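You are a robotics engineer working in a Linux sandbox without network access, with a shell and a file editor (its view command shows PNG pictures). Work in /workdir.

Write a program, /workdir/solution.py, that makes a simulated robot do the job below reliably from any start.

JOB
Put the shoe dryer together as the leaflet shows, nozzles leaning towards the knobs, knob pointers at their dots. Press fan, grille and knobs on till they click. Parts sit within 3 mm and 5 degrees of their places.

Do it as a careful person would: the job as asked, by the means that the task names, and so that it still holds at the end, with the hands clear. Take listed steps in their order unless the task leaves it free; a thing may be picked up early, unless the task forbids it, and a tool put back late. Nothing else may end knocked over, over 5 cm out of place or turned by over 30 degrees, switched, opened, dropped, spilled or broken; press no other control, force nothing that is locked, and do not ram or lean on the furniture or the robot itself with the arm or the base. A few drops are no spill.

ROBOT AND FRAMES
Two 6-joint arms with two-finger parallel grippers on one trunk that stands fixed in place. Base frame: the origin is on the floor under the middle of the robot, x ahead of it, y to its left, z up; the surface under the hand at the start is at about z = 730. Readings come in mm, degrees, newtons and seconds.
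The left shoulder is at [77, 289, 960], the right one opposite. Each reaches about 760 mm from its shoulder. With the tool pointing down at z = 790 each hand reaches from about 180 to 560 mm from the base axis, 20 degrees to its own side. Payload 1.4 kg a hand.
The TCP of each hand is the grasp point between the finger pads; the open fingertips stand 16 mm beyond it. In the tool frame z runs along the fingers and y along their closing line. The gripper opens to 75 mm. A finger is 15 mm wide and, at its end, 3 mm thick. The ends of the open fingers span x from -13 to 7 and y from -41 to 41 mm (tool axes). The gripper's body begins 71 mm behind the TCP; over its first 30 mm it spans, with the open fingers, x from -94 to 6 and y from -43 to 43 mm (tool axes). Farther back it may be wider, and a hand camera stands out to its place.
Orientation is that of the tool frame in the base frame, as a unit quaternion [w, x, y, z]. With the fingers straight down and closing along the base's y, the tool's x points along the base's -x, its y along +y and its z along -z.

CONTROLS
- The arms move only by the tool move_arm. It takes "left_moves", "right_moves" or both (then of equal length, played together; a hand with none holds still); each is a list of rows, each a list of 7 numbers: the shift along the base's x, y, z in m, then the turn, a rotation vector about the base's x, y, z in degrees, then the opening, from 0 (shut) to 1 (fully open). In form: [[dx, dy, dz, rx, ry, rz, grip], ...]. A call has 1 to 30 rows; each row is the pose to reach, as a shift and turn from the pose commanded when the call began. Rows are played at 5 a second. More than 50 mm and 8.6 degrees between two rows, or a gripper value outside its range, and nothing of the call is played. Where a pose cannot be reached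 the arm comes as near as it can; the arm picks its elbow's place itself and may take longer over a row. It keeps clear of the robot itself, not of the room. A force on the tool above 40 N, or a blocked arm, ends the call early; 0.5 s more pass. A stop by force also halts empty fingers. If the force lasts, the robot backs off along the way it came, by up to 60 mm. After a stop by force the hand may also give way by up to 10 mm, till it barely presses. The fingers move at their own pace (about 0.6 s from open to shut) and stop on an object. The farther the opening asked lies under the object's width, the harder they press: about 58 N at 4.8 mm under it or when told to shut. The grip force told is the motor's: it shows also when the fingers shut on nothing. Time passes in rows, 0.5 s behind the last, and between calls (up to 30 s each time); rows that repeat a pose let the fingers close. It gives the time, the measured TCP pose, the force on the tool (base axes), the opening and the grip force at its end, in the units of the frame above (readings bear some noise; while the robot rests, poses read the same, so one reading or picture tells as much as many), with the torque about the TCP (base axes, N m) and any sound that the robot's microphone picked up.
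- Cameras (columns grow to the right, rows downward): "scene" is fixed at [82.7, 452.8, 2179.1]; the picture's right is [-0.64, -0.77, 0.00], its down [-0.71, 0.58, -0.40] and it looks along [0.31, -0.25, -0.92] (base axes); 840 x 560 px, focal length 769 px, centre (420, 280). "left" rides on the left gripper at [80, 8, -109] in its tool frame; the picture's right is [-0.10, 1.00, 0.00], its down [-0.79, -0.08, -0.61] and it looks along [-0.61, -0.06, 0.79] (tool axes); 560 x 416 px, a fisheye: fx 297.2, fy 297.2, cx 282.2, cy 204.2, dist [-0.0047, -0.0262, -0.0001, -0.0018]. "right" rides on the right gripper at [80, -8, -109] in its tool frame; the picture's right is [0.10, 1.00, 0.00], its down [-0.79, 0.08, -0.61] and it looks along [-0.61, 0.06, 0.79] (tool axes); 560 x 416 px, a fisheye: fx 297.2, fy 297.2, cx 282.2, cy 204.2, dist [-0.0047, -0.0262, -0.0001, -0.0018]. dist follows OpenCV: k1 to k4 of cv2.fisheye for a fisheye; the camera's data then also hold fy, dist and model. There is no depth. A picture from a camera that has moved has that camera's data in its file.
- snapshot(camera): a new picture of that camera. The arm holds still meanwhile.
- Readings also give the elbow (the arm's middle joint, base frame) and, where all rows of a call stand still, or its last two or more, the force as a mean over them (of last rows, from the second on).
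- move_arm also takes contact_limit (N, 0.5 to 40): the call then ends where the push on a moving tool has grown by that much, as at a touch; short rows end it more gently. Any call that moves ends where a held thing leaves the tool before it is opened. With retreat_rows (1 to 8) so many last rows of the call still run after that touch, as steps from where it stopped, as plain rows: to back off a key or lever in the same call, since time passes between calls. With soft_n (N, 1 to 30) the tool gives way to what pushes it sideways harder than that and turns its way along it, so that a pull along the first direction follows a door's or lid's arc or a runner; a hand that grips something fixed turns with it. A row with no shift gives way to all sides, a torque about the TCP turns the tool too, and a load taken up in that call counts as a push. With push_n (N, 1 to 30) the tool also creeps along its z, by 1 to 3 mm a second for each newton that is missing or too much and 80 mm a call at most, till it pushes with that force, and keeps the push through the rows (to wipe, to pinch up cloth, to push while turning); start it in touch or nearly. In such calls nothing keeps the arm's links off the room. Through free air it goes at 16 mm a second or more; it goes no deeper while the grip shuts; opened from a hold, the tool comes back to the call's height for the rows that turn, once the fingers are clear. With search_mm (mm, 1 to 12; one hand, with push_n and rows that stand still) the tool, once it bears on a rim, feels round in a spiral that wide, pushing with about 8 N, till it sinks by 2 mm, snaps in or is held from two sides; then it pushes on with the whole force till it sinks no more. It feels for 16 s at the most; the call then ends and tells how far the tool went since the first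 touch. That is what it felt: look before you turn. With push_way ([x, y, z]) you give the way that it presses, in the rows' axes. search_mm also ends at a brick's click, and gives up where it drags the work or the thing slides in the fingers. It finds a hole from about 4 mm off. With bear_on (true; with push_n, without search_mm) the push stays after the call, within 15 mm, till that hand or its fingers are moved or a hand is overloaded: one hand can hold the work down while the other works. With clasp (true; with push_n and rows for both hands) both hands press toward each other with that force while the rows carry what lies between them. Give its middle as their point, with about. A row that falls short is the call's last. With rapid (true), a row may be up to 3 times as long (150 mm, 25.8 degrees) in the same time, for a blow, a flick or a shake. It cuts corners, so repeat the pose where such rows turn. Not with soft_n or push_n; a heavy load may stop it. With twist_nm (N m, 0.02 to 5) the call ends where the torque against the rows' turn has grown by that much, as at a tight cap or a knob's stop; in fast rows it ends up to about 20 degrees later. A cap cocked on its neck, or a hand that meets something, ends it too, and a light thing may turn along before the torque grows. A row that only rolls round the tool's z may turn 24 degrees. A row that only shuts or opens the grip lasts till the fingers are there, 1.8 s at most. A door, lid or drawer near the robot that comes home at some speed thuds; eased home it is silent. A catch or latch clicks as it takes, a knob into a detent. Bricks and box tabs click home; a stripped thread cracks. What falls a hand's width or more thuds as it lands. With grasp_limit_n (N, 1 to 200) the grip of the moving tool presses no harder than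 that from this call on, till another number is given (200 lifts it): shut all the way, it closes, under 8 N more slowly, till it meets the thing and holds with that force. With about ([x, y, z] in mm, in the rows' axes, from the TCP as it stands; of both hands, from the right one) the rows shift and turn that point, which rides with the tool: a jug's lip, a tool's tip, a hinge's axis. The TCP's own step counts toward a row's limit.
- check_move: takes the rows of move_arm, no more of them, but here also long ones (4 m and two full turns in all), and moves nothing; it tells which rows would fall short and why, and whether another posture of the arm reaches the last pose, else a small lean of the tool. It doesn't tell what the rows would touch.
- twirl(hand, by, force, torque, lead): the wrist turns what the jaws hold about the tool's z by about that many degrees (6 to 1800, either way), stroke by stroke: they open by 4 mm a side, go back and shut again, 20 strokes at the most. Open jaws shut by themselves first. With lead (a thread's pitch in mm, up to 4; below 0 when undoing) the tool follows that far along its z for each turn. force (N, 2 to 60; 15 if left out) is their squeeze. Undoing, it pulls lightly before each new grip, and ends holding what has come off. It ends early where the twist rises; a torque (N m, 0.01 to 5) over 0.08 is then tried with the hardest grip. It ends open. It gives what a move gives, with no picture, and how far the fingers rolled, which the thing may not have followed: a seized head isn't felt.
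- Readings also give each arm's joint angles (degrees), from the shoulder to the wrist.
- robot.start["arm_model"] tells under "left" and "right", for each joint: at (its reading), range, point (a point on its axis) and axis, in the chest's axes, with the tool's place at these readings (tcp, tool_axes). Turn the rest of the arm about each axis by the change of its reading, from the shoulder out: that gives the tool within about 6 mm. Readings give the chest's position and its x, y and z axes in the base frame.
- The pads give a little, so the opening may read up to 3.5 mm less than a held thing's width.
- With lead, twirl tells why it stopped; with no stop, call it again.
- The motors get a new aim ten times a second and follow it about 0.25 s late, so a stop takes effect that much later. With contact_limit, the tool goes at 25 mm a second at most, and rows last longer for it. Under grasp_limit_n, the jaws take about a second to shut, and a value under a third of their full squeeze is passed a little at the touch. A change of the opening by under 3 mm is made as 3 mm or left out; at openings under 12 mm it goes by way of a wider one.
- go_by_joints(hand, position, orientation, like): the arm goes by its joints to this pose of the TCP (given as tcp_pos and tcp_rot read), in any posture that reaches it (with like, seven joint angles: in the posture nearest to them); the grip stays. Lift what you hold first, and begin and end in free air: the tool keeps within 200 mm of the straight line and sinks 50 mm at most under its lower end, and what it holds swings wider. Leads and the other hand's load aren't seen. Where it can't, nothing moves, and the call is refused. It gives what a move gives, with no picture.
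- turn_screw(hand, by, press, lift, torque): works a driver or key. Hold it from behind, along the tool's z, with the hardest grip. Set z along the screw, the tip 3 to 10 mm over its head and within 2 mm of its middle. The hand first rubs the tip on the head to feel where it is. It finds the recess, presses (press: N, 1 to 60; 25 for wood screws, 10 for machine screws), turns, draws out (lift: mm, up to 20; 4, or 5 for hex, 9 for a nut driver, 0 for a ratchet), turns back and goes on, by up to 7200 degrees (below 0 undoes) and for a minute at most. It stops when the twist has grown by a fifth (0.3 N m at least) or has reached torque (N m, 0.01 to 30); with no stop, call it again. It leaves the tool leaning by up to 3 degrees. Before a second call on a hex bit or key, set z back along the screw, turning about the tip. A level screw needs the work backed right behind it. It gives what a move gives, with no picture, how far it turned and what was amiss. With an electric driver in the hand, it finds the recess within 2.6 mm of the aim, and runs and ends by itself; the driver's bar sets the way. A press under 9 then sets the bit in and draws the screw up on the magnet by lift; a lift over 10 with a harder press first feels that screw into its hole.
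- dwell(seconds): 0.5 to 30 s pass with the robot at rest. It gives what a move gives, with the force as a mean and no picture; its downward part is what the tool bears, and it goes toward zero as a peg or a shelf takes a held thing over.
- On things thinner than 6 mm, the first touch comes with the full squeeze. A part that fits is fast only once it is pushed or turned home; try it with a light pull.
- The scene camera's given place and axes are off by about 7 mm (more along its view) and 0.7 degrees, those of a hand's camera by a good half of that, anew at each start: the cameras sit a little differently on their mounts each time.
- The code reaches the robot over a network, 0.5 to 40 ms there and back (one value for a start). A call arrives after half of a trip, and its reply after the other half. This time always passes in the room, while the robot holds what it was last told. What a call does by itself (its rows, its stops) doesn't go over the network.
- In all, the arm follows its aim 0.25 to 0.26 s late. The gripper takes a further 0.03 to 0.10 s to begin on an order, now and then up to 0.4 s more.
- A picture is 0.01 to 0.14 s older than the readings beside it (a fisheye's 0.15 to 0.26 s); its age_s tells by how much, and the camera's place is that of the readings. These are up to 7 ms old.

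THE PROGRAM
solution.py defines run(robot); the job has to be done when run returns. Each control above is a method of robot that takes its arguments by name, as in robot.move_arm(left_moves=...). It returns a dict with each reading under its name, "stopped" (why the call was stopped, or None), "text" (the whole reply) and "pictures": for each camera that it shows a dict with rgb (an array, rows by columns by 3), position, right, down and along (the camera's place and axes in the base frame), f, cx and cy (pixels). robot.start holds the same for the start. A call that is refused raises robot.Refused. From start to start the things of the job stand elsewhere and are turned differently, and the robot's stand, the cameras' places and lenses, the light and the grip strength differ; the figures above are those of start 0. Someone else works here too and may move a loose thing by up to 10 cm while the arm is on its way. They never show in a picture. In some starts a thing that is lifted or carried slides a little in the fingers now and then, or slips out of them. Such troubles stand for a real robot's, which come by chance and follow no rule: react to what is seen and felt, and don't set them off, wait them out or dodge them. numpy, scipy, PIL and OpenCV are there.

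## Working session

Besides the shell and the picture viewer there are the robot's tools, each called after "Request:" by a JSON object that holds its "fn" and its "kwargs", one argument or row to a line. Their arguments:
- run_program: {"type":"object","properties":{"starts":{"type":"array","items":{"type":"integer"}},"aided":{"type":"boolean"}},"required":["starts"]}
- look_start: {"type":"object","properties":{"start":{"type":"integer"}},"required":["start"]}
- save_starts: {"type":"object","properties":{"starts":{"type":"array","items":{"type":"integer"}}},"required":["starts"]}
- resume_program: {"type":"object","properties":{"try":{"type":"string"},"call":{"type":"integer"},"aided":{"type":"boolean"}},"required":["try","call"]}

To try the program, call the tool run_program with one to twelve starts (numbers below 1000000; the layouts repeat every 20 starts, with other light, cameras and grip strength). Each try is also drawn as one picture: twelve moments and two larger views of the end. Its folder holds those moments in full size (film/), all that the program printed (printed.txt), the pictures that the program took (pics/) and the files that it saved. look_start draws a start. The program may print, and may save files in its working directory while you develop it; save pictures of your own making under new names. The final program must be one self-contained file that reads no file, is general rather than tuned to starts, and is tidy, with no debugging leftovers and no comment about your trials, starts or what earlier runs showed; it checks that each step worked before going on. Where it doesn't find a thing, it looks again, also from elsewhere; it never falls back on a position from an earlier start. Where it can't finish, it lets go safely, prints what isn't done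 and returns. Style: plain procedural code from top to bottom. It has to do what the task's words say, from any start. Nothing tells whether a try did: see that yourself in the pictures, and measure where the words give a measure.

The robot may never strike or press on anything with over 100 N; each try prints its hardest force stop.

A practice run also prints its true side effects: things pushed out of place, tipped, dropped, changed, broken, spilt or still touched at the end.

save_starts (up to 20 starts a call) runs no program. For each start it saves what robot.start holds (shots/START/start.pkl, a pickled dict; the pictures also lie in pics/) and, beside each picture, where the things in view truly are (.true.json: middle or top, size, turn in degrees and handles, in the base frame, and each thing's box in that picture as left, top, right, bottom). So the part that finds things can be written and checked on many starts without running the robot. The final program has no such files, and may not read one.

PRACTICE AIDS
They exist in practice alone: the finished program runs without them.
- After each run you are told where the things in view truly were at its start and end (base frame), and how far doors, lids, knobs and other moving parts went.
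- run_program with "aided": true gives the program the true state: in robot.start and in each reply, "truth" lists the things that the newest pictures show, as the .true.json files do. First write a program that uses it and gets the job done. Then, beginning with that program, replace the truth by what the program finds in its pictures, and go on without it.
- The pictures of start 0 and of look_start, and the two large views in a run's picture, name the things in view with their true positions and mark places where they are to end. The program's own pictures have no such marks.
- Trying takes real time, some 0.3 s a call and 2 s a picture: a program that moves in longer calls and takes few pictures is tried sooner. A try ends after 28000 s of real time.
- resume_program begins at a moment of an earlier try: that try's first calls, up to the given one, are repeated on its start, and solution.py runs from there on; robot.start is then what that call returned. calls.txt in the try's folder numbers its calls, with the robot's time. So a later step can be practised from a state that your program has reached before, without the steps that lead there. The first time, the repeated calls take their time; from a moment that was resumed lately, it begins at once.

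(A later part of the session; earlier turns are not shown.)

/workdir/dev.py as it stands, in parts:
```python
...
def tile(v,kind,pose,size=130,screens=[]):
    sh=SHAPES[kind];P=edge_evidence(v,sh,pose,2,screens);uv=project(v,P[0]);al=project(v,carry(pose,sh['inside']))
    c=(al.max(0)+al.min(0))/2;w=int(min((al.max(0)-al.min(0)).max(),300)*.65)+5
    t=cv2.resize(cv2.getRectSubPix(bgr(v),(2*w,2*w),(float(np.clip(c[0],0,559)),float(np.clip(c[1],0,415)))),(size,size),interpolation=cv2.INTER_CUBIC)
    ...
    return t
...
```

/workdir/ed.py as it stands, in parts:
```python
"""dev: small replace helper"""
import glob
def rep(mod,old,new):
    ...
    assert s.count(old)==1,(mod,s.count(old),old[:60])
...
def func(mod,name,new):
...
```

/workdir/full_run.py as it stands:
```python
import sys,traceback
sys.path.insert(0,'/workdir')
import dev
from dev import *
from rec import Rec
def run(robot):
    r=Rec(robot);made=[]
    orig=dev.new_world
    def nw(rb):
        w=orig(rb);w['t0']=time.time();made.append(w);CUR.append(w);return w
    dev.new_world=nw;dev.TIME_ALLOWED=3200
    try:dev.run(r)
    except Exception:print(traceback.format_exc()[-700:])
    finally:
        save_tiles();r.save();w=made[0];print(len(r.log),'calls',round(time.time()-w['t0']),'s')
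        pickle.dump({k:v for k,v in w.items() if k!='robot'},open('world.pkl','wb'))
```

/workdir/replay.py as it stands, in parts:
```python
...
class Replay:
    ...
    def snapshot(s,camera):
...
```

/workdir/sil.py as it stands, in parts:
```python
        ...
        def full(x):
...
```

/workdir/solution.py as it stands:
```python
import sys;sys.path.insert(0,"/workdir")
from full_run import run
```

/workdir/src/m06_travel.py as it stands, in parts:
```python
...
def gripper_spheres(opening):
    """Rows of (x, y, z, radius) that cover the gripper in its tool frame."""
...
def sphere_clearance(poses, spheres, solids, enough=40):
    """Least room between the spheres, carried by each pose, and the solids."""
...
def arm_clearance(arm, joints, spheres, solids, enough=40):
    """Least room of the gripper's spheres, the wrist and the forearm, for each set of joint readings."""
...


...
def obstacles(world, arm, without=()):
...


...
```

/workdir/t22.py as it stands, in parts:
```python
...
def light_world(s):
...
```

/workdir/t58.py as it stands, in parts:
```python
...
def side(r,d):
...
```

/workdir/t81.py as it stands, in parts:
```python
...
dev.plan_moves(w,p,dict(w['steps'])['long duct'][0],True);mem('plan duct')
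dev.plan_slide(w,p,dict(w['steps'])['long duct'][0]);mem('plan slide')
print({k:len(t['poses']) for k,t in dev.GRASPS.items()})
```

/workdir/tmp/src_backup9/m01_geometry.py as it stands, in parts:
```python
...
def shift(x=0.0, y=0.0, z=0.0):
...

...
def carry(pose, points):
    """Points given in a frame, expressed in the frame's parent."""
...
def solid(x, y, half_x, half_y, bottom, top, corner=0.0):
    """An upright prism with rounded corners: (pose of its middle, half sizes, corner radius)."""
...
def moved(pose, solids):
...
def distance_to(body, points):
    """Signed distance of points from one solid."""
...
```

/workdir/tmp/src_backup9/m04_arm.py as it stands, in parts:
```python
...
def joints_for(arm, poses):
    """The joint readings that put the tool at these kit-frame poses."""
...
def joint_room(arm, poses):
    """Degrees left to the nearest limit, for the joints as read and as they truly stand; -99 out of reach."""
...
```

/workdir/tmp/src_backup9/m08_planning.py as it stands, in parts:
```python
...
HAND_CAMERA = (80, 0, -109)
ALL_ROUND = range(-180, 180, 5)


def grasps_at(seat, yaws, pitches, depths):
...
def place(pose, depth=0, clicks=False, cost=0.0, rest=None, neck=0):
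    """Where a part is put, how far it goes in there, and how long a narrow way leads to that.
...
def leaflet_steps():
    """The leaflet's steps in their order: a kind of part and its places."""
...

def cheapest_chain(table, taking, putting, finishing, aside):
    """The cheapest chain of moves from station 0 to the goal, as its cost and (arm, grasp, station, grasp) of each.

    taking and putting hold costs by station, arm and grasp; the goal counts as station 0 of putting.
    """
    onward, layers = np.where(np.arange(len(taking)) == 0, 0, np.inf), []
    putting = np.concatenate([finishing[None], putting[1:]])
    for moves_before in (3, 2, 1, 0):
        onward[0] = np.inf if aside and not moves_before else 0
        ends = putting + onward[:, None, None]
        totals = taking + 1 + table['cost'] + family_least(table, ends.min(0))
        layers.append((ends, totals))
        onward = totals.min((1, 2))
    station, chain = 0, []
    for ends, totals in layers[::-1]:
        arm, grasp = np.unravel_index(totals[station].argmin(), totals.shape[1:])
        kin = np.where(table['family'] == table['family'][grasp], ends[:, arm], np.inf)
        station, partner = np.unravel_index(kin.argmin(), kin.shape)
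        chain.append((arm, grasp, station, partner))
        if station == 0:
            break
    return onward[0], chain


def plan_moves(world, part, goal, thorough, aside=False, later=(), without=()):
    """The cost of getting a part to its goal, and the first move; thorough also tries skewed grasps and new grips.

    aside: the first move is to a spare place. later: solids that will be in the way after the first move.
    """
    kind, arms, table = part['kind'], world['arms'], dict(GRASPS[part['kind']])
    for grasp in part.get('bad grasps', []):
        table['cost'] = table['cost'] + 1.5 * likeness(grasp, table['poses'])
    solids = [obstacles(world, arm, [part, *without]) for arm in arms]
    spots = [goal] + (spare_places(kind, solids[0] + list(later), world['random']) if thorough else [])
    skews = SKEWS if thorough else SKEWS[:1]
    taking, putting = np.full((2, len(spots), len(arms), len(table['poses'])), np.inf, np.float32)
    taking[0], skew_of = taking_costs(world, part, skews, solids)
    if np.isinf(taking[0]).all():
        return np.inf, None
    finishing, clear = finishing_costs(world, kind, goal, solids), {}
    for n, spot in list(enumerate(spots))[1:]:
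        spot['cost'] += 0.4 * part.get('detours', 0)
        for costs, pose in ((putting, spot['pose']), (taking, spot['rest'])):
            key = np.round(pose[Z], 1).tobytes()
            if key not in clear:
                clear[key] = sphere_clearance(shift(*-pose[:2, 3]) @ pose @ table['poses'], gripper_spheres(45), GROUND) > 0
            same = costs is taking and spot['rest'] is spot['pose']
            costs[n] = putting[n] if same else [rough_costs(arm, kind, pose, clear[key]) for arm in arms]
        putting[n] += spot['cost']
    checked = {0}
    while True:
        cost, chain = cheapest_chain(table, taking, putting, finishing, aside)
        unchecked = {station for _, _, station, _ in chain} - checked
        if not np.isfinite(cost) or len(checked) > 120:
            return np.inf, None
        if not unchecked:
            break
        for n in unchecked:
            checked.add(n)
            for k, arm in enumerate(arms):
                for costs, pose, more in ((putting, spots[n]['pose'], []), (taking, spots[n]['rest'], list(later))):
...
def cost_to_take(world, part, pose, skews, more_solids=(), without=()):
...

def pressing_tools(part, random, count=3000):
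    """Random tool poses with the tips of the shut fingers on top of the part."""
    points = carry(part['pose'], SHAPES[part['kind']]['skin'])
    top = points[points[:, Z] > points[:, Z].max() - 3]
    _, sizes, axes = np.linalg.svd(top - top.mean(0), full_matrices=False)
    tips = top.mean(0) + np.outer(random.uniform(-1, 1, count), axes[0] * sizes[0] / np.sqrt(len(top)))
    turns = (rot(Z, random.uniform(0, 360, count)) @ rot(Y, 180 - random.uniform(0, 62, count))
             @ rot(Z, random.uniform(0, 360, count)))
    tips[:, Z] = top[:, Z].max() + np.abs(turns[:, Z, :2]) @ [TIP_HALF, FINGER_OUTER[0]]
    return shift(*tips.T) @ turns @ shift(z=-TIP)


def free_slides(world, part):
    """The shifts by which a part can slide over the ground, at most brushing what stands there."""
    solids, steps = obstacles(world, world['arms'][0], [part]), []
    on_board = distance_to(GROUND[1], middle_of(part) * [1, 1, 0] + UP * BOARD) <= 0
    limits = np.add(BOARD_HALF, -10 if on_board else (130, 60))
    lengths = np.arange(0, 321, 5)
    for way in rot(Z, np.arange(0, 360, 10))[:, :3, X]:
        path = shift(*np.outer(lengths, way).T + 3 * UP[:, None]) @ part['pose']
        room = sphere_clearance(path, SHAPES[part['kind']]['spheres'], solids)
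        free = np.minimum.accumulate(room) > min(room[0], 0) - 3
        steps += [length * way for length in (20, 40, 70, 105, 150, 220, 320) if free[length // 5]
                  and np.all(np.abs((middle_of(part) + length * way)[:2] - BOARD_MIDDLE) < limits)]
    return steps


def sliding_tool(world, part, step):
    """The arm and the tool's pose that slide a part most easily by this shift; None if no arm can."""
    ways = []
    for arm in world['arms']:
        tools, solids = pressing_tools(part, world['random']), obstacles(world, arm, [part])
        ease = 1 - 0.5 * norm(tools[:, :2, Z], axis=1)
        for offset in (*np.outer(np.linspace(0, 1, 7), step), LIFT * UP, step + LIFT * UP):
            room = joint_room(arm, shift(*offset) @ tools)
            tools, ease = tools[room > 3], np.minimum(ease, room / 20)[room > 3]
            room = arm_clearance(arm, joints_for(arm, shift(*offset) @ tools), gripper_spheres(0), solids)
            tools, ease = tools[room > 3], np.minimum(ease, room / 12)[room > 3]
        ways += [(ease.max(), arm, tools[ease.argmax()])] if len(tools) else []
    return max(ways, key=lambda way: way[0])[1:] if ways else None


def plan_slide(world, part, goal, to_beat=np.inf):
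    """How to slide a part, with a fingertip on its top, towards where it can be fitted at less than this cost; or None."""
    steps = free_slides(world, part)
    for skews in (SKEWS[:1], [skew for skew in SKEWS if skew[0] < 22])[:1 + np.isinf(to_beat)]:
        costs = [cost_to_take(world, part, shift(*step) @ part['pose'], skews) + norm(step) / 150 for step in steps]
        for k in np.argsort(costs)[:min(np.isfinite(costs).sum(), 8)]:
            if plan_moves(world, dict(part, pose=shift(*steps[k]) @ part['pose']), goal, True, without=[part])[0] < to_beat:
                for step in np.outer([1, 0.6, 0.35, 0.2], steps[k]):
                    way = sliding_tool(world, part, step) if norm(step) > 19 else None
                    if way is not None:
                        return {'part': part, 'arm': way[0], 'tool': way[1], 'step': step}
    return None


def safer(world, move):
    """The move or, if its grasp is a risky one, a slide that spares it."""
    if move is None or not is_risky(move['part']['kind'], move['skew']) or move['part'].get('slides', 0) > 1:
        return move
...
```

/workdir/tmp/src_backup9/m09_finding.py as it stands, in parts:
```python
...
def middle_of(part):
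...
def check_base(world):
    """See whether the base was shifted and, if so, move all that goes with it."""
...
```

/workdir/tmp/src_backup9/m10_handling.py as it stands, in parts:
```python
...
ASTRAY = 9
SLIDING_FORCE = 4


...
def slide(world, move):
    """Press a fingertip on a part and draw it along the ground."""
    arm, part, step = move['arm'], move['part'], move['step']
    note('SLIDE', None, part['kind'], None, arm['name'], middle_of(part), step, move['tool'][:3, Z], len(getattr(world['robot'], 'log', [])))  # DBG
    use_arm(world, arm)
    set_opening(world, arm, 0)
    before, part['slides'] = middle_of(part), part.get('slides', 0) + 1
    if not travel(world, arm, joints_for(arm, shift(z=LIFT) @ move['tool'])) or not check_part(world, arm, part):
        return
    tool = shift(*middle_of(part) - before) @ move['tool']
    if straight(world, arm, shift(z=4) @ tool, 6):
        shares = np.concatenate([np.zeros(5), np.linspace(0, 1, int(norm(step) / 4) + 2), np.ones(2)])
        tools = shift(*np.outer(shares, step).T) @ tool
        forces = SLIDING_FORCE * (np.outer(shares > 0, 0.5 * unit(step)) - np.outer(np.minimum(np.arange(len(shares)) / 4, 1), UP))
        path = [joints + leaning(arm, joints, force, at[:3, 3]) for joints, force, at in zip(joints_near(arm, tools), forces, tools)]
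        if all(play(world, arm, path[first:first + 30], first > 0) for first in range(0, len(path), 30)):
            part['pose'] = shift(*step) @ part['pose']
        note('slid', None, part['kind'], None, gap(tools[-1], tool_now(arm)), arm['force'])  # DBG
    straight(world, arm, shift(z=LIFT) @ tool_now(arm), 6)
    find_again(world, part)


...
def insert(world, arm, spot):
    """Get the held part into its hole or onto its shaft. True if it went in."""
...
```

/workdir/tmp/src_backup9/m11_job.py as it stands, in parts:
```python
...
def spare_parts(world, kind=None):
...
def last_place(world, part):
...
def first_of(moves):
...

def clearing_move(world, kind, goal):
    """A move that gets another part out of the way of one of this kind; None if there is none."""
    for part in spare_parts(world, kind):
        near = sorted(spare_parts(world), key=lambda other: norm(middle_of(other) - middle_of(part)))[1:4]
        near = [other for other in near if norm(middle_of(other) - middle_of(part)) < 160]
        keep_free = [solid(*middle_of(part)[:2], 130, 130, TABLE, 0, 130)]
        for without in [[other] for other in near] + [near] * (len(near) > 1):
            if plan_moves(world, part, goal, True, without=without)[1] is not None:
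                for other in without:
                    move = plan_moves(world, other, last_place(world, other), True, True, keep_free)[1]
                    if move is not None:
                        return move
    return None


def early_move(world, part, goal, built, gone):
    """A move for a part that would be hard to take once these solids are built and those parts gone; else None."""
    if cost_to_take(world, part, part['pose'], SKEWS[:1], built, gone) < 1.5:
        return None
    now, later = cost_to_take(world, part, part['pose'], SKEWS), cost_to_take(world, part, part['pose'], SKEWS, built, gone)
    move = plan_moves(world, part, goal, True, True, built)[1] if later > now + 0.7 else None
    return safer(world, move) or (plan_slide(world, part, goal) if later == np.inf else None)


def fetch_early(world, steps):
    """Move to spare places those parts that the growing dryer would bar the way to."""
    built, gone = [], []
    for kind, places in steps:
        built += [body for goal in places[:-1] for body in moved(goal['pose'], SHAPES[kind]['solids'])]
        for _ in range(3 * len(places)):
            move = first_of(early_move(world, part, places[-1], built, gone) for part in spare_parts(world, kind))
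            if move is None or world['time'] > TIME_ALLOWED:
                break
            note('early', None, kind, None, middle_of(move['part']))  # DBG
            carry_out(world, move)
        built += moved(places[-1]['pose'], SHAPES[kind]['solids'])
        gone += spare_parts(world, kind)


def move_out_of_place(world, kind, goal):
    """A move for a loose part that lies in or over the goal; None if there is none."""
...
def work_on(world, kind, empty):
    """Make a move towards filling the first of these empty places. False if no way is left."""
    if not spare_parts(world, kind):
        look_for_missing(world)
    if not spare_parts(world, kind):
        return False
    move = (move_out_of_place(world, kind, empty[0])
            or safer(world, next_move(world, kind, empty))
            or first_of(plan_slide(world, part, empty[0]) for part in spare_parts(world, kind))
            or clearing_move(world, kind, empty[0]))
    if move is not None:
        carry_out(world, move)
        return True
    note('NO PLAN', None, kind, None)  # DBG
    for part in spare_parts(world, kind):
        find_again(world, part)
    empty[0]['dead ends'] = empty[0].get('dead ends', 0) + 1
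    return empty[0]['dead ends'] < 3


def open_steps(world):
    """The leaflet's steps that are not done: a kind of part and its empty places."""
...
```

```bash
cd /workdir && cat > tmp/e75.py <<'EOF'
from ed import *
rep('m08','''def cheapest_chain(table, taking, putting, finishing, aside):
    """The cheapest chain of moves from station 0 to the goal, as its cost and (arm, grasp, station, grasp) of each.

    taking and putting hold costs by station, arm and grasp; the goal counts as station 0 of putting.
    """
    onward, layers = np.where(np.arange(len(taking)) == 0, 0, np.inf), []
''','''def cheapest_chain(table, taking, putting, finishing, barred):
    """The cheapest chain of moves from station 0 to the goal, as its cost and (arm, grasp, station, grasp) of each.

    taking and putting hold costs by station, arm and grasp; the goal counts as station 0 of putting.
    barred lists the stations that the first move may not lead to.
    """
    onward, layers = np.full(len(taking), np.inf), []
''')
rep('m08','''        onward[0] = np.inf if aside and not moves_before else 0
''','''        onward[0] = 0
        onward[[] if moves_before else barred] = np.inf
''')
rep('m08','''    aside: the first move is to a spare place. later: solids that will be in the way after the first move.
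''','''    aside: the first move is to a spare place; for a part that is held already, to one on the open board.
    later: solids that will be in the way after the first move.
''')
rep('m08','''        spot['cost'] += 0.4 * part.get('detours', 0)
''','''        spot['cost'] += 0.4 * part.get('detours', 0) + (table['awkward'] if spot['depth'] else 0)
''')
rep('m08','''    checked = {0}
    while True:
        cost, chain = cheapest_chain(table, taking, putting, finishing, aside)
''','''    checked, held = {0}, any(arm['held'] is part for arm in arms)
    barred = [n for n, spot in enumerate(spots) if aside and (n == 0 or held and spot['depth'])]
    while True:
        cost, chain = cheapest_chain(table, taking, putting, finishing, barred)
''')
rep('m11','''    built, gone = [], []
    for kind, places in steps:''','''    built, gone, began = [], [], world['time']
    for kind, places in steps:''')
rep('m11','''        gone += spare_parts(world, kind)
''','''        gone += spare_parts(world, kind)
    if world['time'] > began:
        check_base(world)
''')
EOF
PYTHONPATH=. python3 tmp/e75.py; cat t22.py | head -30; cat t73.py; ls runs/032_start100/film
```

```text
from dev import *
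import itertools
def light_world(s):
    d=load(s);F,leaf=pickle.load(open(f'/workdir/tmp/found{s}.pkl','rb'))
    w={'robot':None,'arms':d['arms'],'parts':[],'unseen':[],'leaflet':leaf,'random':np.random.default_rng(0)}
    for k in SHAPES:w['parts']+=[dict(f) for f in F if f['kind']==k][:COUNTS.get(k,1)]
    for p in w['parts']:
        if p['kind']=='cartridge' and p['pose'][2,2]<-.5:p['pose']=p['pose']@shift(z=44)@rot(Y,180)
    return w,d
if __name__=='__main__':
  for s in map(int,sys.argv[1:]):
    w,d=light_world(s);t=time.time();txt=f"{s} kit {d['origin'][:2]}"
    for kind,places in leaflet_steps():
        parts=[p for p in w['parts'] if p['kind']==kind];txt+=' |'
        for pl in places:
            if not parts:break
            for th in (False,True):
                R=[plan_moves(w,p,pl,th) for p in parts];i=int(np.argmin([r[0] for r in R]));c,m=R[i]
                if c<3.5:break
            if m is None:txt+=f" [X T{tilt_of(parts[i]['pose']):.0f} {parts[i]['pose'][:2,3].round()}]"
            else:txt+=f" {''.join('lr'[k] for k,_,_ in m['chain'])}{c:.1f}"+(f"s{m['skew'][0]:.0f}" if m['skew'][0] else '')+(f"({m['checked']})" if m['checked']>10 else '')
            parts[i]['pose']=pl['pose'];parts.pop(i)
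    print(txt,round(time.time()-t),flush=True)
"""dry run, nozzles in detail"""
import os
from dev import *
import dev
from t22 import light_world
for s in map(int,sys.argv[1:]):
    w,d=light_world(s);w['time']=0;w['steps']=leaflet_steps();w['t0']=t=time.time();out=[]
    for a in w['arms']:a['held']=None
    for kind,places in w['steps'][:-1]:
        for g,p in zip(places,spare_parts(w,kind)):
            p['pose']=g['pose'];p['fitted']=True;g['part']=p
    def co(world,m):
        if 'step' in m:return sl(world,m)
        p=m['part'];T=GRASPS['nozzle'];k=np.argmin([np.abs(g-m['last grasp']).max() for g in T['poses']])
        out.append(f"\n  {m['arm']['name'][0]} from {fmt(middle_of(p))} up{fmt(p['pose'][Z,:3])} c{m['cost']:.1f} n{len(m['chain'])} skew{m['skew']:.0f} slant{m['slant']:.0f} w{m['width']:.0f} yy{abs(m['grasp'][Y,Y]):.0f} -> {fmt(m['to']['pose'][:3,3])} "+(f"LAST awk {T['awkward'][k]:.1f} cost {T['cost'][k]:.1f}" if m['last'] else f"up{fmt(m['to']['rest'][Z,:3])} d{m['to']['depth']}"))
        p['pose']=m['to']['rest']
        if m['last']:p['fitted']=True;m['goal']['part']=p
        else:p['detours']=p.get('detours',0)+1
    def sl(world,m):
        p=m['part'];out.append(f"\n  SLIDE:{m['arm']['name'][0]}{fmt(m['step'][:2])}");p['pose']=shift(*m['step'])@p['pose'];p['slides']=p.get('slides',0)+1
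    dev.slide=sl;dev.carry_out=co;dev.find_again=lambda *a:None;dev.look_for_missing=lambda *a:None
    dev.note=lambda tag,v,k,p,*r:out.append(tag.upper()) if tag in('early','NO PLAN') else None
    dev.check_stack=lambda *a:None;assemble(w);left=[k for k,_ in open_steps(w)]
    print(s,d['origin'][:2],' '.join(out),'LEFT' if left else '',round(time.time()-t),flush=True)
00_0s.png
01_43s.png
02_98s.png
03_177s.png
04_279s.png
05_398s.png
06_675s.png
07_933s.png
08_1149s.png
09_1342s.png
10_1665s.png
11_1935s.png
```

```bash
cd /workdir && sed -i 's/dev.check_stack=lambda \*a:None;/dev.check_stack=dev.check_base=lambda *a:None;/' t73.py t39.py && (OMP_NUM_THREADS=1 timeout 500 python3 t73.py 0 3 1 7 16 > tmp/noz.txt 2>&1 &); cat > t85.py <<'EOF'
"""ducts behind the base in layout 0"""
from dev import *
import dev
from t22 import light_world
w,d=light_world(0);w['time']=0;w['steps']=leaflet_steps()
for a in w['arms']:a['held']=None
D=[p for p in w['parts'] if p['kind']=='long duct' and middle_of(p)[0]>150];goal=dict(w['steps'])['long duct'][0]
for p in D:print(middle_of(p),p['pose'][:3,Z],p['pose'][:3,X])
print([(b[0][:3,3],b[1]) for b in w['leaflet']])
def lying(x,y,yaw,flat=True):return shift(x,y,TABLE+(13.9 if flat else 17.9))@rot(Z,yaw)@rot(Y,90)@rot(Z,0 if flat else 90)@shift(*-SHAPES['long duct']['middle'])
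w['parts']=[p for p in w['parts'] if p is not D[1]];p=D[0]
for x,y in ((204,131),(171,-151),(180,45)):
  for yaw in (27,207,-42,138):
    p['pose']=lying(x,y,yaw);t=time.time()
    print(x,y,yaw,cost_to_take(w,p,p['pose'],SKEWS[:1]),cost_to_take(w,p,p['pose'],SKEWS),round(time.time()-t,1),flush=True)
EOF
OMP_NUM_THREADS=1 python3 t85.py; python3 -c "
import cv2,numpy as np
ims=[cv2.resize(cv2.imread('/workdir/runs/032_start100/film/'+f)[60:330,250:650],None,fx=1.3,fy=1.3) for f in ('02_98s.png','03_177s.png','04_279s.png','06_675s.png','08_1149s.png','11_1935s.png')]
cv2.imwrite('/workdir/tmp/v.png',np.vstack([np.hstack(ims[:3]),np.hstack(ims[3:])]))"
```

```text
[215.19 118.38 -50.66] [1.   0.04 0.02] [ 0.04 -1.   -0.05]
[202.97  66.   -56.63] [ 0.89 -0.46 -0.  ] [-0.02 -0.04  1.  ]
[(array([285.95, 340.29,  61.8 ]), array([  3. , 211. , 148.5])), (array([358.64, 327.05,  32.02]), array([  4. , 205. , 107.5]))]
204 131 27 inf inf 1.2
204 131 207 inf inf 1.2
204 131 -42 1.96562356369212 1.96562356369212 1.5
204 131 138 1.733988668180727 1.733988668180727 1.4
171 -151 27 0.6923282506933545 0.6923282506933545 1.8
171 -151 207 0.7770055393750712 0.7770055393750712 1.5
171 -151 -42 inf 2.473644341334813 1.4
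171 -151 138 inf 2.4736443413348224 1.3
180 45 27 inf inf 1.3
180 45 207 inf inf 1.2
180 45 -42 inf 3.2636224652619976 1.3
180 45 138 inf 2.9283549865980927 1.3
```

View /workdir/tmp/v.png

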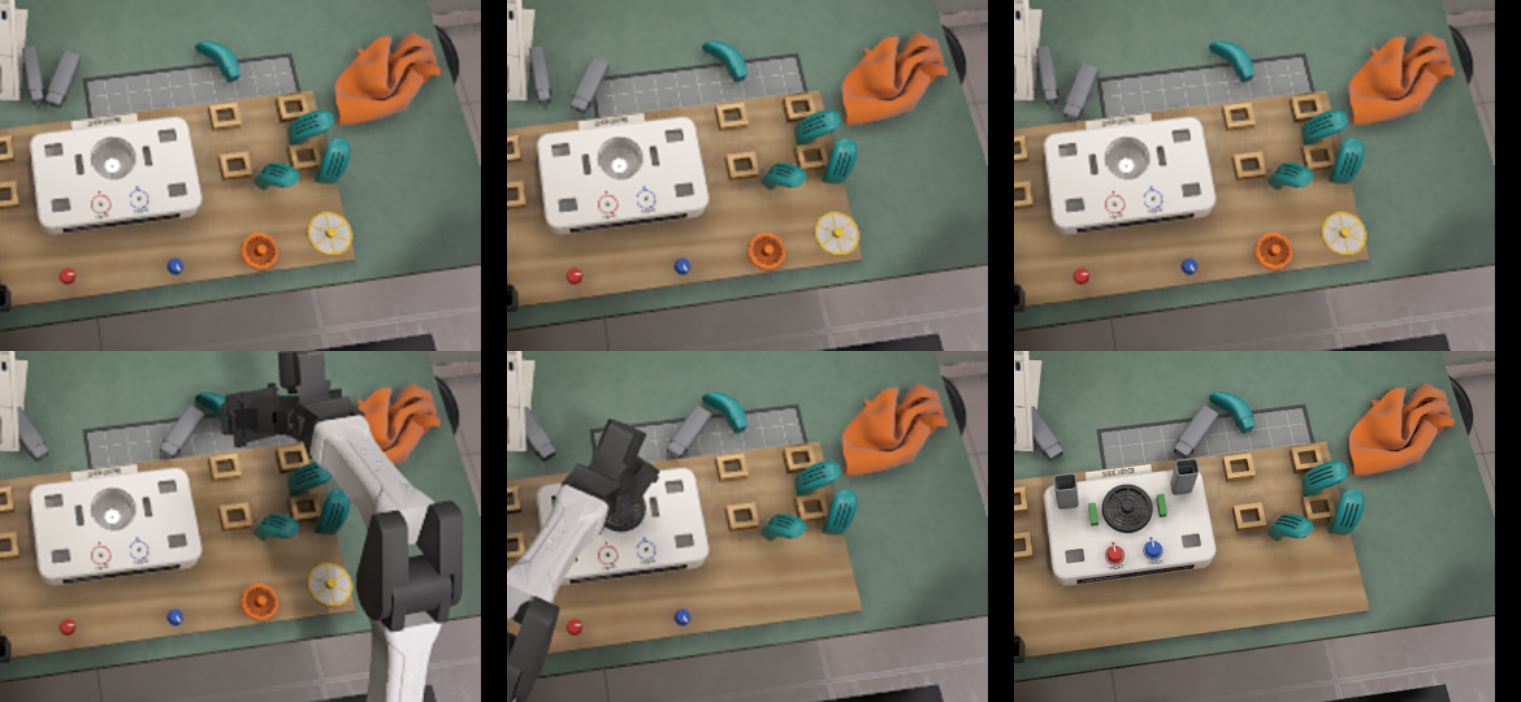

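```bash
cd /workdir && cat tmp/noz.txt | cut -c1-170; cat > tmp/e76.py <<'EOF'
from ed import *
func('m08','pressing_tools','''def tools_over(tips, random):
    """Tool poses, turned at random, whose shut fingers end right above these points."""
    turns = (rot(Z, random.uniform(0, 360, len(tips))) @ rot(Y, 180 - random.uniform(0, 62, len(tips)))
             @ rot(Z, random.uniform(0, 360, len(tips))))
    return shift(*tips.T) @ shift(z=np.abs(turns[:, Z, :2]) @ [TIP_HALF, FINGER_OUTER[0]]) @ turns @ shift(z=-TIP)


def stays_free(part, changes, solids):
    """For each of these successive changes of its pose: whether a part gets so far, at most brushing the solids."""
    room = sphere_clearance(shift(z=3) @ changes @ part['pose'], SHAPES[part['kind']]['spheres'], solids)
    return np.minimum.accumulate(room) > min(room[0], 0) - 3''')
func('m08','free_slides','''def free_drags(world, part, solids):
    """Ways to draw a part over the ground with a fingertip on its top."""
    points = carry(part['pose'], SHAPES[part['kind']]['skin'])
    top = points[points[:, Z] > points[:, Z].max() - 3]
    _, sizes, axes = np.linalg.svd(top - top.mean(0), full_matrices=False)
    tips = top.mean(0) + np.outer(world['random'].uniform(-1, 1, 3000), axes[0] * sizes[0] / np.sqrt(len(top)))
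    tips[:, Z] = top[:, Z].max()
    on_board = distance_to(GROUND[1], middle_of(part) * [1, 1, 0] + UP * BOARD) <= 0
    limits, tools, drags = np.add(BOARD_HALF, -10 if on_board else (130, 60)), tools_over(tips, world['random']), []
    for way in rot(Z, np.arange(0, 360, 10))[:, :3, X]:
        free = stays_free(part, shift(*np.outer(np.arange(0, 321, 5), way).T), solids)
        drags += [{'tools': tools, 'step': length * way, 'change': shift(*length * way), 'press': DRAGGING_FORCE}
                  for length in (20, 40, 70, 105, 150, 220, 320)
                  if free[length // 5] and np.all(np.abs((middle_of(part) + length * way)[:2] - BOARD_MIDDLE) < limits)]
    return drags


def free_swings(world, part, solids):
    """Ways to swing a long, lying part about one of its ends, with a fingertip against the side of the other."""
    points, own = carry(part['pose'], SHAPES[part['kind']]['skin']), moved(part['pose'], SHAPES[part['kind']]['solids'])
    long_way = np.linalg.svd((points - points.mean(0)) * [1, 1, 0], full_matrices=False)[2][0]
    if np.ptp(points @ long_way) < 1.8 * np.ptp(points[:, Z]):
        return []
    swings = []
    for along, sense in [(end * long_way, sense) for end in (1, -1) for sense in (1, -1)]:
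        shares, way = (points @ along - np.min(points @ along)) / np.ptp(points @ along), sense * np.cross(UP, along)
        pivot, pushed = points[shares < 0.2].mean(0), points[(shares > 0.7) & (shares < 0.85)]
        touch = pushed.mean(0) - np.ptp(pushed @ way) / 2 * way
        touch[Z] = points[:, Z].min() + 8
        tools = tools_over(np.tile(touch - 14 * way, (3000, 1)), world['random'])
        for height in (0, 15, LIFT):
            tools = tools[sphere_clearance(shift(z=height) @ tools, gripper_spheres(0), own, 6) > 4]
        changes = shift(*pivot) @ rot(Z, sense * np.arange(0, 61, 5)) @ shift(*-pivot)
        swings += [{'tools': tools, 'step': carry(change, touch) - touch + 8 * way, 'change': change, 'press': 0}
                   for change in changes[4::2][stays_free(part, changes, solids)[4::2]]]
    return swings''')
func('m08','sliding_tool','''def sliding_tool(world, part, tools, step):
    """The arm, and the one of the tool poses, that make this step most easily; None if no arm can."""
    ways = []
    for arm in world['arms']:
        usable, ease, solids = tools, 1 - 0.5 * norm(tools[:, :2, Z], axis=1), obstacles(world, arm, [part])
        for offset in (*np.outer(np.linspace(0, 1, 7), step), LIFT * UP, step + LIFT * UP):
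            room = joint_room(arm, shift(*offset) @ usable)
            usable, ease = usable[room > 3], np.minimum(ease, room / 20)[room > 3]
            room = arm_clearance(arm, joints_for(arm, shift(*offset) @ usable), gripper_spheres(0), solids)
            usable, ease = usable[room > 3], np.minimum(ease, room / 12)[room > 3]
        ways += [(ease.max(), arm, usable[ease.argmax()])] if len(usable) else []
    return max(ways, key=lambda way: way[0])[1:] if ways else None''')
func('m08','plan_slide','''def plan_slide(world, part, goal, to_beat=np.inf):
    """How to draw or swing a part with a fingertip towards where it can be fitted at less than this cost; or None."""
    solids = obstacles(world, world['arms'][0], [part])
    slides = free_drags(world, part, solids) + free_swings(world, part, solids)
    for skews in (SKEWS[:1], [skew for skew in SKEWS if skew[0] < 22])[:1 + np.isinf(to_beat)]:
        costs = [cost_to_take(world, part, slide['change'] @ part['pose'], skews) + norm(slide['step']) / 150 for slide in slides]
        for slide in [slides[k] for k in np.argsort(costs)[:min(np.isfinite(costs).sum(), 12)]]:
            for share in (1, 0.6, 0.35, 0.2) if slide['press'] else (1,):
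                step = share * slide['step']
                way = sliding_tool(world, part, slide['tools'], step) if norm(step) > 19 else None
                if way is not None:
                    break
            after = dict(part, pose=slide['change'] @ part['pose'])
            if way is not None and plan_moves(world, after, goal, True, without=[part])[0] < to_beat:
                change = slide['change'] if share == 1 else shift(*step)
                return dict(slide, part=part, arm=way[0], tool=way[1], step=step, change=change)
    return None''')
rep('m08',"ALL_ROUND = range(-180, 180, 5)\n","ALL_ROUND = range(-180, 180, 5)\nDRAGGING_FORCE = 4\n")
rep('m10',"SLIDING_FORCE = 4\n","")
rep('m10','''"""Press a fingertip on a part and draw it along the ground."""''','''"""Move a part over the ground with a fingertip, pressed on its top or pushing at its side."""''')
rep('m10',"forces = SLIDING_FORCE * (","forces = move['press'] * (")
rep('m10',"            part['pose'] = shift(*step) @ part['pose']\n","            part['pose'] = move['change'] @ part['pose']\n")
rep('m10',"middle_of(part), step, move['tool'][:3, Z],","middle_of(part), step, move['press'], move['tool'][:3, Z],")
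func('m11','clearing_move','''def clearing_move(world, part, goal):
    """A move that gets another part out of the way of this one; None if there is none."""
    near = sorted(spare_parts(world), key=lambda other: norm(middle_of(other) - middle_of(part)))[1:4]
    near = [other for other in near if norm(middle_of(other) - middle_of(part)) < 160]
    keep_free = [solid(*middle_of(part)[:2], 130, 130, TABLE, 0, 130)]
    return first_of(plan_moves(world, other, last_place(world, other), True, True, keep_free)[1]
                    for without in [[other] for other in near] + [near] * (len(near) > 1)
                    if plan_moves(world, part, goal, True, without=without)[1] is not None for other in without)''')
rep('m11',"    return safer(world, move) or (plan_slide(world, part, goal) if later == np.inf else None)\n",
"""    if move is None and later == np.inf:
        return plan_slide(world, part, goal) or clearing_move(world, part, goal)
    return safer(world, move)
""")
rep('m11',"            or clearing_move(world, kind, empty[0]))","            or first_of(clearing_move(world, part, empty[0]) for part in spare_parts(world, kind)))")
EOF
PYTHONPATH=. python3 tmp/e76.py
for f in t39.py t73.py; do sed -i "s/p\['pose'\]=shift(\*m\['step'\])@p\['pose'\]/p['pose']=m['change']@p['pose']/; s/SLIDE:{m\['arm'\]\['name'\]\[0\]}/SLIDE{m['press']}:{m['arm']['name'][0]}/" $f; done
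cat > t86.py <<'EOF'
"""end state of 032_start100"""
from dev import *
import dev
from t22 import light_world
w,d=light_world(0);w['time']=0;w['steps']=leaflet_steps()
for a in w['arms']:a['held']=None
D=[p for p in w['parts'] if p['kind']=='long duct' and middle_of(p)[0]>150];goal=dict(w['steps'])['long duct'][3]
def lying(x,y,yaw,flat=True):return shift(x,y,TABLE+(13.9 if flat else 17.9))@rot(Z,yaw)@rot(Y,90)@rot(Z,0 if flat else 90)@shift(*-SHAPES['long duct']['middle'])
for state in ([p['pose'] for p in D],[lying(204,131,27,False),lying(171,-151,-42)]):
    for p,q in zip(D,state):p['pose']=q
    for p in D:
        t=time.time();m=plan_slide(w,p,goal)
        print(middle_of(p),m and (m['press'],m['step'],gap(np.eye(4),m['change'])[5],m['arm']['name'],m['tool'][:3,Z],cost_to_take(w,p,m['change']@p['pose'],SKEWS[:1])),round(time.time()-t),flush=True)
EOF
OMP_NUM_THREADS=1 timeout 550 python3 t86.py
```

```text
0 [499.  -9.] 
  r from [207.4 -231.2 -49.2] up[0.0 -1.0 0.1] c6.4 n2 skew0 slant130 w27 yy0 -> [-160.0 -270.2 -37.4] up[0.0 -1.0 0.0] d0 
  r from [-38.7 -368.8 -11.1] up[-0.0 0.0 1.0] c6.4 n2 skew0 slant21 w40 yy1 -> [-38.0 189.1 -46.8] up[-0.0 1.0 0.0] d0 
  l from [-92.4 188.4 -37.7] up[-0.0 1.0 0.0] c3.6 n1 skew0 slant55 w20 yy0 -> [49.0 98.0 127.0] LAST awk 1.8 cost 0.5 
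  r from [-158.3 -223.0 -37.1] up[0.0 -1.0 0.0] c3.8 n1 skew0 slant61 w20 yy0 -> [49.0 -98.0 127.0] LAST awk 2.1 cost 0.4 
  r from [-43.0 -266.4 -10.8] up[-0.0 -0.0 1.0] c1.9 n1 skew0 slant44 w40 yy1 -> [-49.0 98.0 67.0] LAST awk 0.5 cost 0.5 
  r from [33.7 -340.5 -10.6] up[-0.0 0.0 1.0] c2.2 n1 skew0 slant26 w40 yy1 -> [-49.0 -98.0 67.0] LAST awk 0.2 cost 0.4  41
3 [499.  -9.] 
  r from [37.8 -240.8 -10.4] up[-0.0 0.0 1.0] c6.6 n2 skew0 slant21 w40 yy1 -> [-38.0 188.7 -46.8] up[-0.0 1.0 0.0] d0 
  l from [-92.4 188.5 -37.7] up[-0.0 1.0 0.0] c3.6 n1 skew0 slant55 w20 yy0 -> [49.0 98.0 127.0] LAST awk 1.8 cost 0.5 
  r from [-38.1 -209.5 -10.7] up[-0.0 0.0 1.0] c6.7 n2 skew0 slant21 w40 yy1 -> [-104.4 -85.4 -50.4] up[0.0 -1.0 0.0] d0 
  r from [-136.8 -133.4 -37.1] up[0.0 -1.0 0.0] c3.5 n1 skew0 slant58 w20 yy0 -> [49.0 -98.0 127.0] LAST awk 1.9 cost 0.5 
  r from [-45.9 -279.8 -10.5] up[-0.0 -0.0 1.0] c4.6 n2 skew14 slant1 w40 yy1 -> [-6.0 -340.0 -56.0] up[-0.0 0.0 1.0] d18 
  r from [119.0 -279.7 -10.7] up[-0.0 -0.0 1.0] c4.8 n2 skew21 slant14 w39 yy1 -> [-6.0 -215.0 -56.0] up[0.0 0.0 1.0] d18 
  r from [-14.0 -340.3 -9.4] up[-0.0 0.0 1.0] c1.9 n1 skew0 slant44 w40 yy1 -> [-49.0 98.0 67.0] LAST awk 0.5 cost 0.5 
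  r from [-14.0 -215.3 -9.4] up[0.0 0.0 1.0] c1.6 n1 skew0 slant31 w40 yy1 -> [-49.0 -98.0 67.0] LAST awk 0.2 cost 0.4  60
[215.19 118.38 -50.66] (4, array([-39.39,   6.95,   0.  ]), np.float64(0.0), 'left', array([ 0.58, -0.44, -0.68]), np.float64(1.7999537106805161)) 9
[202.97  66.   -56.63] (4, array([  -0., -220.,    0.]), np.float64(0.0), 'right', array([ 0.69,  0.36, -0.62]), np.float64(inf)) 43
[204.  131.  -51.1] (4, array([ 13.37, -75.83,   0.  ]), np.float64(0.0), 'left', array([ 0.74, -0.31, -0.59]), np.float64(inf)) 11
[ 171.  -151.   -55.1] (0, array([37.02, 69.29,  0.  ]), np.float64(60.00000000000001), 'right', array([ 0.6 , -0.02, -0.8 ]), np.float64(1.6551622392269163)) 14
```

```bash
cd /workdir && cat > t87.py <<'EOF'
"""swings in layout 0"""
from dev import *
import dev
from t22 import light_world
w,d=light_world(0);w['time']=0;w['steps']=leaflet_steps()
for a in w['arms']:a['held']=None
D=[p for p in w['parts'] if p['kind']=='long duct' and middle_of(p)[0]>150];goal=dict(w['steps'])['long duct'][3]
def lying(x,y,yaw,flat=True):return shift(x,y,TABLE+(13.9 if flat else 17.9))@rot(Z,yaw)@rot(Y,90)@rot(Z,0 if flat else 90)@shift(*-SHAPES['long duct']['middle'])
for state in ([p['pose'] for p in D],[lying(204,131,27,False),lying(171,-151,-42)]):
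    for p,q in zip(D,state):p['pose']=q
    for p in D:
        print(middle_of(p),p['pose'][:3,Z])
        for s in free_swings(w,p,obstacles(w,w['arms'][0],[p])):
            way=sliding_tool(w,p,s['tools'],s['step'])
            print('  ',len(s['tools']),carry(s['tools'][0],[0,0,TIP]).round(),s['step'].round(),round(gap(np.eye(4),s['change'])[5]),'%.1f %.1f'%tuple(cost_to_take(w,p,s['change']@p['pose'],k) for k in (SKEWS[:1],[k for k in SKEWS if k[0]<22])),way and way[0]['name'])
EOF
OMP_NUM_THREADS=1 timeout 550 python3 t87.py; cat tmp/noz.txt | tail -n +17 | cut -c1-170
```

```text
[215.19 118.38 -50.66] [1.   0.04 0.02]
   1238 [246.  90. -58.] [-0. 32.  0.] 20 inf inf None
   1238 [246.  90. -58.] [-3. 44.  0.] 30 inf inf None
   1293 [244. 147. -59.] [  2. -32.   0.] -20 inf inf None
   1293 [244. 147. -59.] [ -0. -44.   0.] -30 inf 2.5 None
[202.97  66.   -56.63] [ 0.89 -0.46 -0.  ]
   1459 [215.  23. -57.] [17. 28.  0.] 20 inf inf None
   1459 [215.  23. -57.] [21. 40.  0.] 30 inf inf None
   1503 [244.  80. -60.] [-13. -30.   0.] -20 inf inf None
   1503 [244.  80. -60.] [-21. -40.   0.] -30 inf inf None
   1503 [244.  80. -60.] [-30. -48.   0.] -40 inf inf None
   1503 [244.  80. -60.] [-40. -55.   0.] -50 inf inf None
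   1503 [244.  80. -60.] [-52. -59.   0.] -60 inf inf None
   1573 [192. 107. -60.] [-17. -29.   0.] 20 inf inf None
   1573 [192. 107. -60.] [-21. -41.   0.] 30 inf inf None
   1573 [192. 107. -60.] [-23. -54.   0.] 40 inf inf None
   1573 [192. 107. -60.] [-22. -67.   0.] 50 inf inf None
   1573 [192. 107. -60.] [-19. -79.   0.] 60 inf inf None
[204.  131.  -51.1] [0.89 0.45 0.  ]
   1324 [218. 170. -56.] [ 15. -28.   0.] -20 inf inf None
   1324 [218. 170. -56.] [ 18. -40.   0.] -30 inf inf None
   1324 [218. 170. -56.] [ 19. -52.   0.] -40 inf 2.4 None
   1324 [218. 170. -56.] [ 17. -65.   0.] -50 2.0 2.0 None
   1324 [218. 170. -56.] [ 14. -76.   0.] -60 1.6 1.6 None
   1395 [165. 144. -58.] [ 15. -30.   0.] 20 inf inf left
   1395 [165. 144. -58.] [ 23. -39.   0.] 30 inf inf left
   1395 [165. 144. -58.] [ 33. -47.   0.] 40 inf inf left
   1395 [165. 144. -58.] [ 44. -54.   0.] 50 inf inf None
   1395 [165. 144. -58.] [ 56. -58.   0.] 60 inf inf None
   1340 [191.  94. -61.] [-16.  29.   0.] -20 inf 2.4 None
   1340 [191.  94. -61.] [-18.  42.   0.] -30 inf 1.6 None
[ 171.  -151.   -55.1] [ 0.74 -0.67  0.  ]
   1488 [ 172. -195.  -59.] [23. 23.  0.] 20 inf 2.4 right
   1488 [ 172. -195.  -59.] [30. 33.  0.] 30 inf 2.4 right
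   1488 [ 172. -195.  -59.] [34. 45.  0.] 40 2.2 2.2 right
   1488 [ 172. -195.  -59.] [37. 57.  0.] 50 2.2 1.7 right
   1488 [ 172. -195.  -59.] [37. 69.  0.] 60 1.7 1.7 right
   1524 [ 215. -147.  -60.] [-20. -26.   0.] -20 inf inf None
   1524 [ 215. -147.  -60.] [-30. -33.   0.] -30 inf inf None
   1524 [ 215. -147.  -60.] [-41. -39.   0.] -40 inf inf None
   1580 [ 129. -155.  -59.] [21. 26.  0.] -20 inf inf None
   1580 [ 129. -155.  -59.] [31. 34.  0.] -30 inf inf None
   1580 [ 129. -155.  -59.] [43. 40.  0.] -40 inf inf None
   1580 [ 129. -155.  -59.] [55. 44.  0.] -50 inf inf None
   1580 [ 129. -155.  -59.] [68. 45.  0.] -60 inf inf None
1 [449.  41.] 
  r from [142.5 -210.9 -21.5] up[-0.0 0.0 1.0] c4.4 n1 skew0 slant65 w20 yy0 -> [49.0 98.0 127.0] LAST awk 2.0 cost 1.2 
  r from [-54.3 -212.7 -39.5] up[0.9 0.0 0.4] c6.6 n3 skew0 slant70 w35 yy1 -> [-63.8 -247.2 -49.1] up[0.9 0.0 0.4] d0 
  r from [-89.9 -285.5 -39.8] up[0.9 0.0 0.4] c4.9 n2 skew0 slant13 w41 yy1 -> [-6.0 -340.0 -56.0] up[-0.0 0.0 1.0] d18 
  r from [43.9 -368.6 -10.5] up[-0.0 0.0 1.0] c6.8 n3 skew0 slant29 w41 yy1 -> [-59.9 -310.2 -49.1] up[0.9 0.0 0.4] d0 
  r from [-90.0 -345.5 -39.8] up[0.9 0.0 0.4] c5.2 n2 skew0 slant10 w37 yy1 -> [-6.0 -215.0 -56.0] up[-0.0 0.0 1.0] d18 
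  r from [-14.0 -340.3 -9.4] up[-0.0 0.0 1.0] c1.7 n1 skew0 slant36 w40 yy1 -> [49.0 -98.0 127.0] LAST awk 0.3 cost 0.4 
  r from [176.4 -281.4 -21.7] up[-0.0 -0.0 1.0] c5.4 n2 skew21 slant0 w38 yy1 -> [-6.0 -340.0 -56.0] up[0.0 0.0 1.0] d18 
  r from [-14.0 -215.3 -9.4] up[-0.0 0.0 1.0] c2.2 n1 skew0 slant51 w40 yy1 -> [-49.0 98.0 67.0] LAST awk 0.6 cost 0.5 
  r from [-14.0 -340.3 -9.4] up[0.0 0.0 1.0] c1.6 n1 skew0 slant31 w40 yy1 -> [-49.0 -98.0 67.0] LAST awk 0.2 cost 0.4  69
7 [449.  91.] 
  l from [-13.7 -215.4 -8.7] up[-0.0 0.0 1.0] c1.8 n1 skew0 slant39 w40 yy1 -> [49.0 98.0 127.0] LAST awk 0.4 cost 0.5 
  r from [82.7 -406.4 -44.8] up[0.8 -0.4 0.3] c7.2 n3 skew0 slant105 w29 yy1 -> [-167.7 -165.9 -49.1] up[0.9 -0.0 0.4] d0 
  l from [-165.3 -119.6 -39.8] up[0.9 -0.0 0.4] c5.7 n2 skew0 slant11 w39 yy1 -> [-6.0 195.0 -56.0] up[-0.0 0.0 1.0] d18 
  r from [157.1 -253.4 -21.3] up[-0.0 0.0 1.0] c7.1 n3 skew0 slant44 w41 yy1 -> [-151.1 -178.8 -49.1] up[0.9 0.0 0.4] d0 
  l from [-165.4 -134.7 -39.8] up[0.9 0.0 0.4] c5.6 n2 skew0 slant11 w39 yy1 -> [-6.0 270.0 -56.0] up[-0.0 0.0 1.0] d18 
  r from [-14.0 -340.4 -8.7] up[-0.0 -0.0 1.0] c1.9 n1 skew0 slant41 w40 yy1 -> [49.0 -98.0 127.0] LAST awk 0.4 cost 0.5 
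  l from [-14.0 269.7 -9.4] up[-0.0 0.0 1.0] c1.6 n1 skew0 slant31 w40 yy1 -> [-49.0 98.0 67.0] LAST awk 0.2 cost 0.4 
  l from [-14.0 194.7 -9.4] up[-0.0 0.0 1.0] c1.6 n1 skew0 slant31 w40 yy1 -> [-49.0 -98.0 67.0] LAST awk 0.2 cost 0.4  67
```

```bash
cd /workdir && python3 - <<'EOF'
import sys;sys.path.insert(0,'.')
from ed import *
rep('m08',"touch[Z] = points[:, Z].min() + 8","touch[Z] = min(points[:, Z].min() + 17, points[:, Z].max() - 9)")
EOF
time OMP_NUM_THREADS=1 timeout 550 python3 t87.py | grep -v "inf inf"
```

```text
[215.19 118.38 -50.66] [1.   0.04 0.02]
   1535 [244. 147. -50.] [ -0. -44.   0.] -30 inf 2.5 None
[202.97  66.   -56.63] [ 0.89 -0.46 -0.  ]
[204.  131.  -51.1] [0.89 0.45 0.  ]
   1577 [218. 170. -47.] [ 19. -52.   0.] -40 inf 2.4 None
   1577 [218. 170. -47.] [ 17. -65.   0.] -50 2.0 2.0 None
   1577 [218. 170. -47.] [ 14. -76.   0.] -60 1.6 1.6 None
   1613 [191.  94. -50.] [-16.  29.   0.] -20 inf 2.4 None
   1613 [191.  94. -50.] [-18.  42.   0.] -30 inf 1.6 None
[ 171.  -151.   -55.1] [ 0.74 -0.67  0.  ]
   1949 [ 172. -195.  -50.] [23. 23.  0.] 20 inf 2.4 right
   1949 [ 172. -195.  -50.] [30. 33.  0.] 30 inf 2.4 right
   1949 [ 172. -195.  -50.] [34. 45.  0.] 40 2.2 2.2 right
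   1949 [ 172. -195.  -50.] [37. 57.  0.] 50 2.2 1.7 right
   1949 [ 172. -195.  -50.] [37. 69.  0.] 60 1.7 1.7 right
real	0m31.819s
user	0m30.679s
sys	0m0.467s
```

```bash
cd /workdir && awk '{d=$2-p; if(d>9 && $2<1200)printf "%s(%d,+%d) ", $1,$2,d; p=$2}' runs/032_start100/calls.txt; echo; cat > early_run.py <<'EOF'
import sys
sys.path.insert(0,'/workdir')
import dev,full_run
def run(robot):
    dev.assemble=lambda w:(dev.fetch_early(w,dev.open_steps(w)),print([(p['kind'],dev.middle_of(p).round()) for p in w['parts'] if p['kind']=='long duct']))
    full_run.run(robot)
EOF
echo 'import sys;sys.path.insert(0,"/workdir")
from early_run import run' > solution.py; python3 - <<'EOF'
import glob,json
fs=sorted(glob.glob('/workdir/runs/032_start100/pics/*.json'),key=lambda f:int(f.split('/')[-1].split('_')[0]))
print(len(fs),[f.split('/')[-1] for f in fs[:3]+fs[-3:]],open(fs[50]).read())
EOF
```

```text
79(155,+30) 98(250,+36) 135(348,+11) 178(488,+34) 214(586,+11) 224(640,+30) 309(836,+14) 339(913,+23) 350(970,+35) 
279 ['000_left.json', '000_scene.json', '000_right.json', '881_left.json', '883_left.json', '885_left.json'] {"position": [625.0, -69.1, 929.6], "right": [-0.4409, -0.6549, -0.6138], "down": [-0.8947, 0.3753, 0.2423], "along": [0.0717, 0.656, -0.7513], "f": 297.2, "cx": 282.2, "cy": 204.2, "fy": 297.2, "dist": [-0.0047, -0.0262, -0.0001, -0.0018], "model": "fisheye", "age_s": 0.221}
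```

Request:
{"fn": "resume_program", "kwargs": {
  "try": "032_start100",
  "call": 349,
  "aided": true
}}

```text
start 100: the program crashed; ended at 934 s after 0 calls; force stops 0; side effects: none; picture: runs/034_start100/film.png
truly, at the start (base frame, mm): long duct middle [598.0, 379.0, 792.0], turned 178.0 degrees; dryer nozzle middle [701.0, -236.0, 749.0], turned -166.0 degrees; long duct middle [715.0, 108.0, 749.0], turned -178.0 degrees; dryer nozzle middle [533.0, -356.0, 784.0], turned -2.0 degrees; long duct middle [703.0, 57.0, 744.0], turned 63.0 degrees; dryer nozzle middle [451.0, -279.0, 784.0], turned -48.0 degrees; long duct middle [455.0, 334.0, 792.0], turned 98.0 degrees; dryer nozzle middle [466.0, -380.0, 784.0], turned 73.0 degrees; short duct middle [407.0, 231.0, 780.0], turned -44.0 degrees; charcoal cartridge middle [528.0, 337.0, 763.0], turned 179.0 degrees; short duct middle [311.0, 204.0, 780.0], turned -8.0 degrees; charcoal cartridge middle [633.0, 200.0, 752.0], turned -10.0 degrees; dust filter middle [353.0, -364.0, 748.0], turned 118.0 degrees; heat knob middle [340.0, 93.0, 750.0], turned -178.0 degrees; timer knob middle [332.0, -90.0, 750.0], turned 112.0 degrees; fan wheel middle [338.0, -236.0, 753.0], turned 59.0 degrees
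truly, at the end (base frame, mm): long duct middle [598.0, 379.0, 792.0], turned 178.0 degrees; dryer nozzle middle [701.0, -236.0, 749.0], turned -166.0 degrees; long duct middle [703.0, 122.0, 746.0], turned 117.0 degrees; dryer nozzle middle [533.0, -356.0, 784.0], turned -2.0 degrees; long duct middle [670.0, -160.0, 744.0], turned 48.0 degrees; dryer nozzle middle [451.0, -279.0, 784.0], turned -48.0 degrees; long duct middle [455.0, 334.0, 792.0], turned 98.0 degrees; dryer nozzle middle [466.0, -380.0, 784.0], turned 73.0 degrees; short duct middle [407.0, 231.0, 780.0], turned -44.0 degrees; charcoal cartridge middle [528.0, 337.0, 763.0], turned 179.0 degrees; short duct middle [311.0, 204.0, 780.0], turned -8.0 degrees; charcoal cartridge middle [633.0, 200.0, 752.0], turned -10.0 degrees; dust filter middle [353.0, -364.0, 748.0], turned 118.0 degrees; heat knob middle [340.0, 93.0, 750.0], turned -178.0 degrees; timer knob middle [332.0, -90.0, 750.0], turned 112.0 degrees; fan wheel middle [338.0, -236.0, 753.0], turned 60.0 degrees
Traceback (most recent call last):
  File "/workdir/full_run.py", line 12, in run
    try:dev.run(r)
        ~~~~~~~^^^
  File "/workdir/src/m11_job.py", line 176, in run
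    world = new_world(robot)
  File "/workdir/full_run.py", line 10, in nw
    w=orig(rb);w['t0']=time.time();made.append(w);CUR.append(w);return w
  File "/workdir/src/m04_arm.py", line 106, in new_world
    arm['given mount'] = inv(links(arm['side'], arm['joints'])[-1]) @ camera_pose(robot.start['pictures'][arm['name']])
                                                                                  ~~~~~~~~~~~~~~~~~~~~~~~^^^^^^^^^^^^^
KeyError: 'right'

Traceback (most recent call last):
  File "/workdir/early_run.py", line 6, in run
    full_run.run(robot)
    ~~~~~~~~~~~~^^^^^^^
  File "/workdir/full_run.py", line 15, in run
    save_tiles();r.save();w=made[0];print(len(r.log),'calls',round(time.time()-w['t0']),'s')
                            ~~~~^^^
IndexError: list index out of range
```

```bash
cd /workdir && cat > early_run.py <<'EOF'
import sys
sys.path.insert(0,'/workdir')
import dev,full_run
def run(robot):
    pics={h:robot.snapshot(camera=h)['pictures'][h] for h in ('left','right')}
    robot.start=dict(robot.dwell(seconds=0.5),pictures=pics)
    dev.assemble=lambda w:(dev.fetch_early(w,dev.open_steps(w)),print([(p['kind'],dev.middle_of(p).round()) for p in w['parts'] if p['kind']=='long duct']))
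    full_run.run(robot)
EOF
```

```text
(no output)
```

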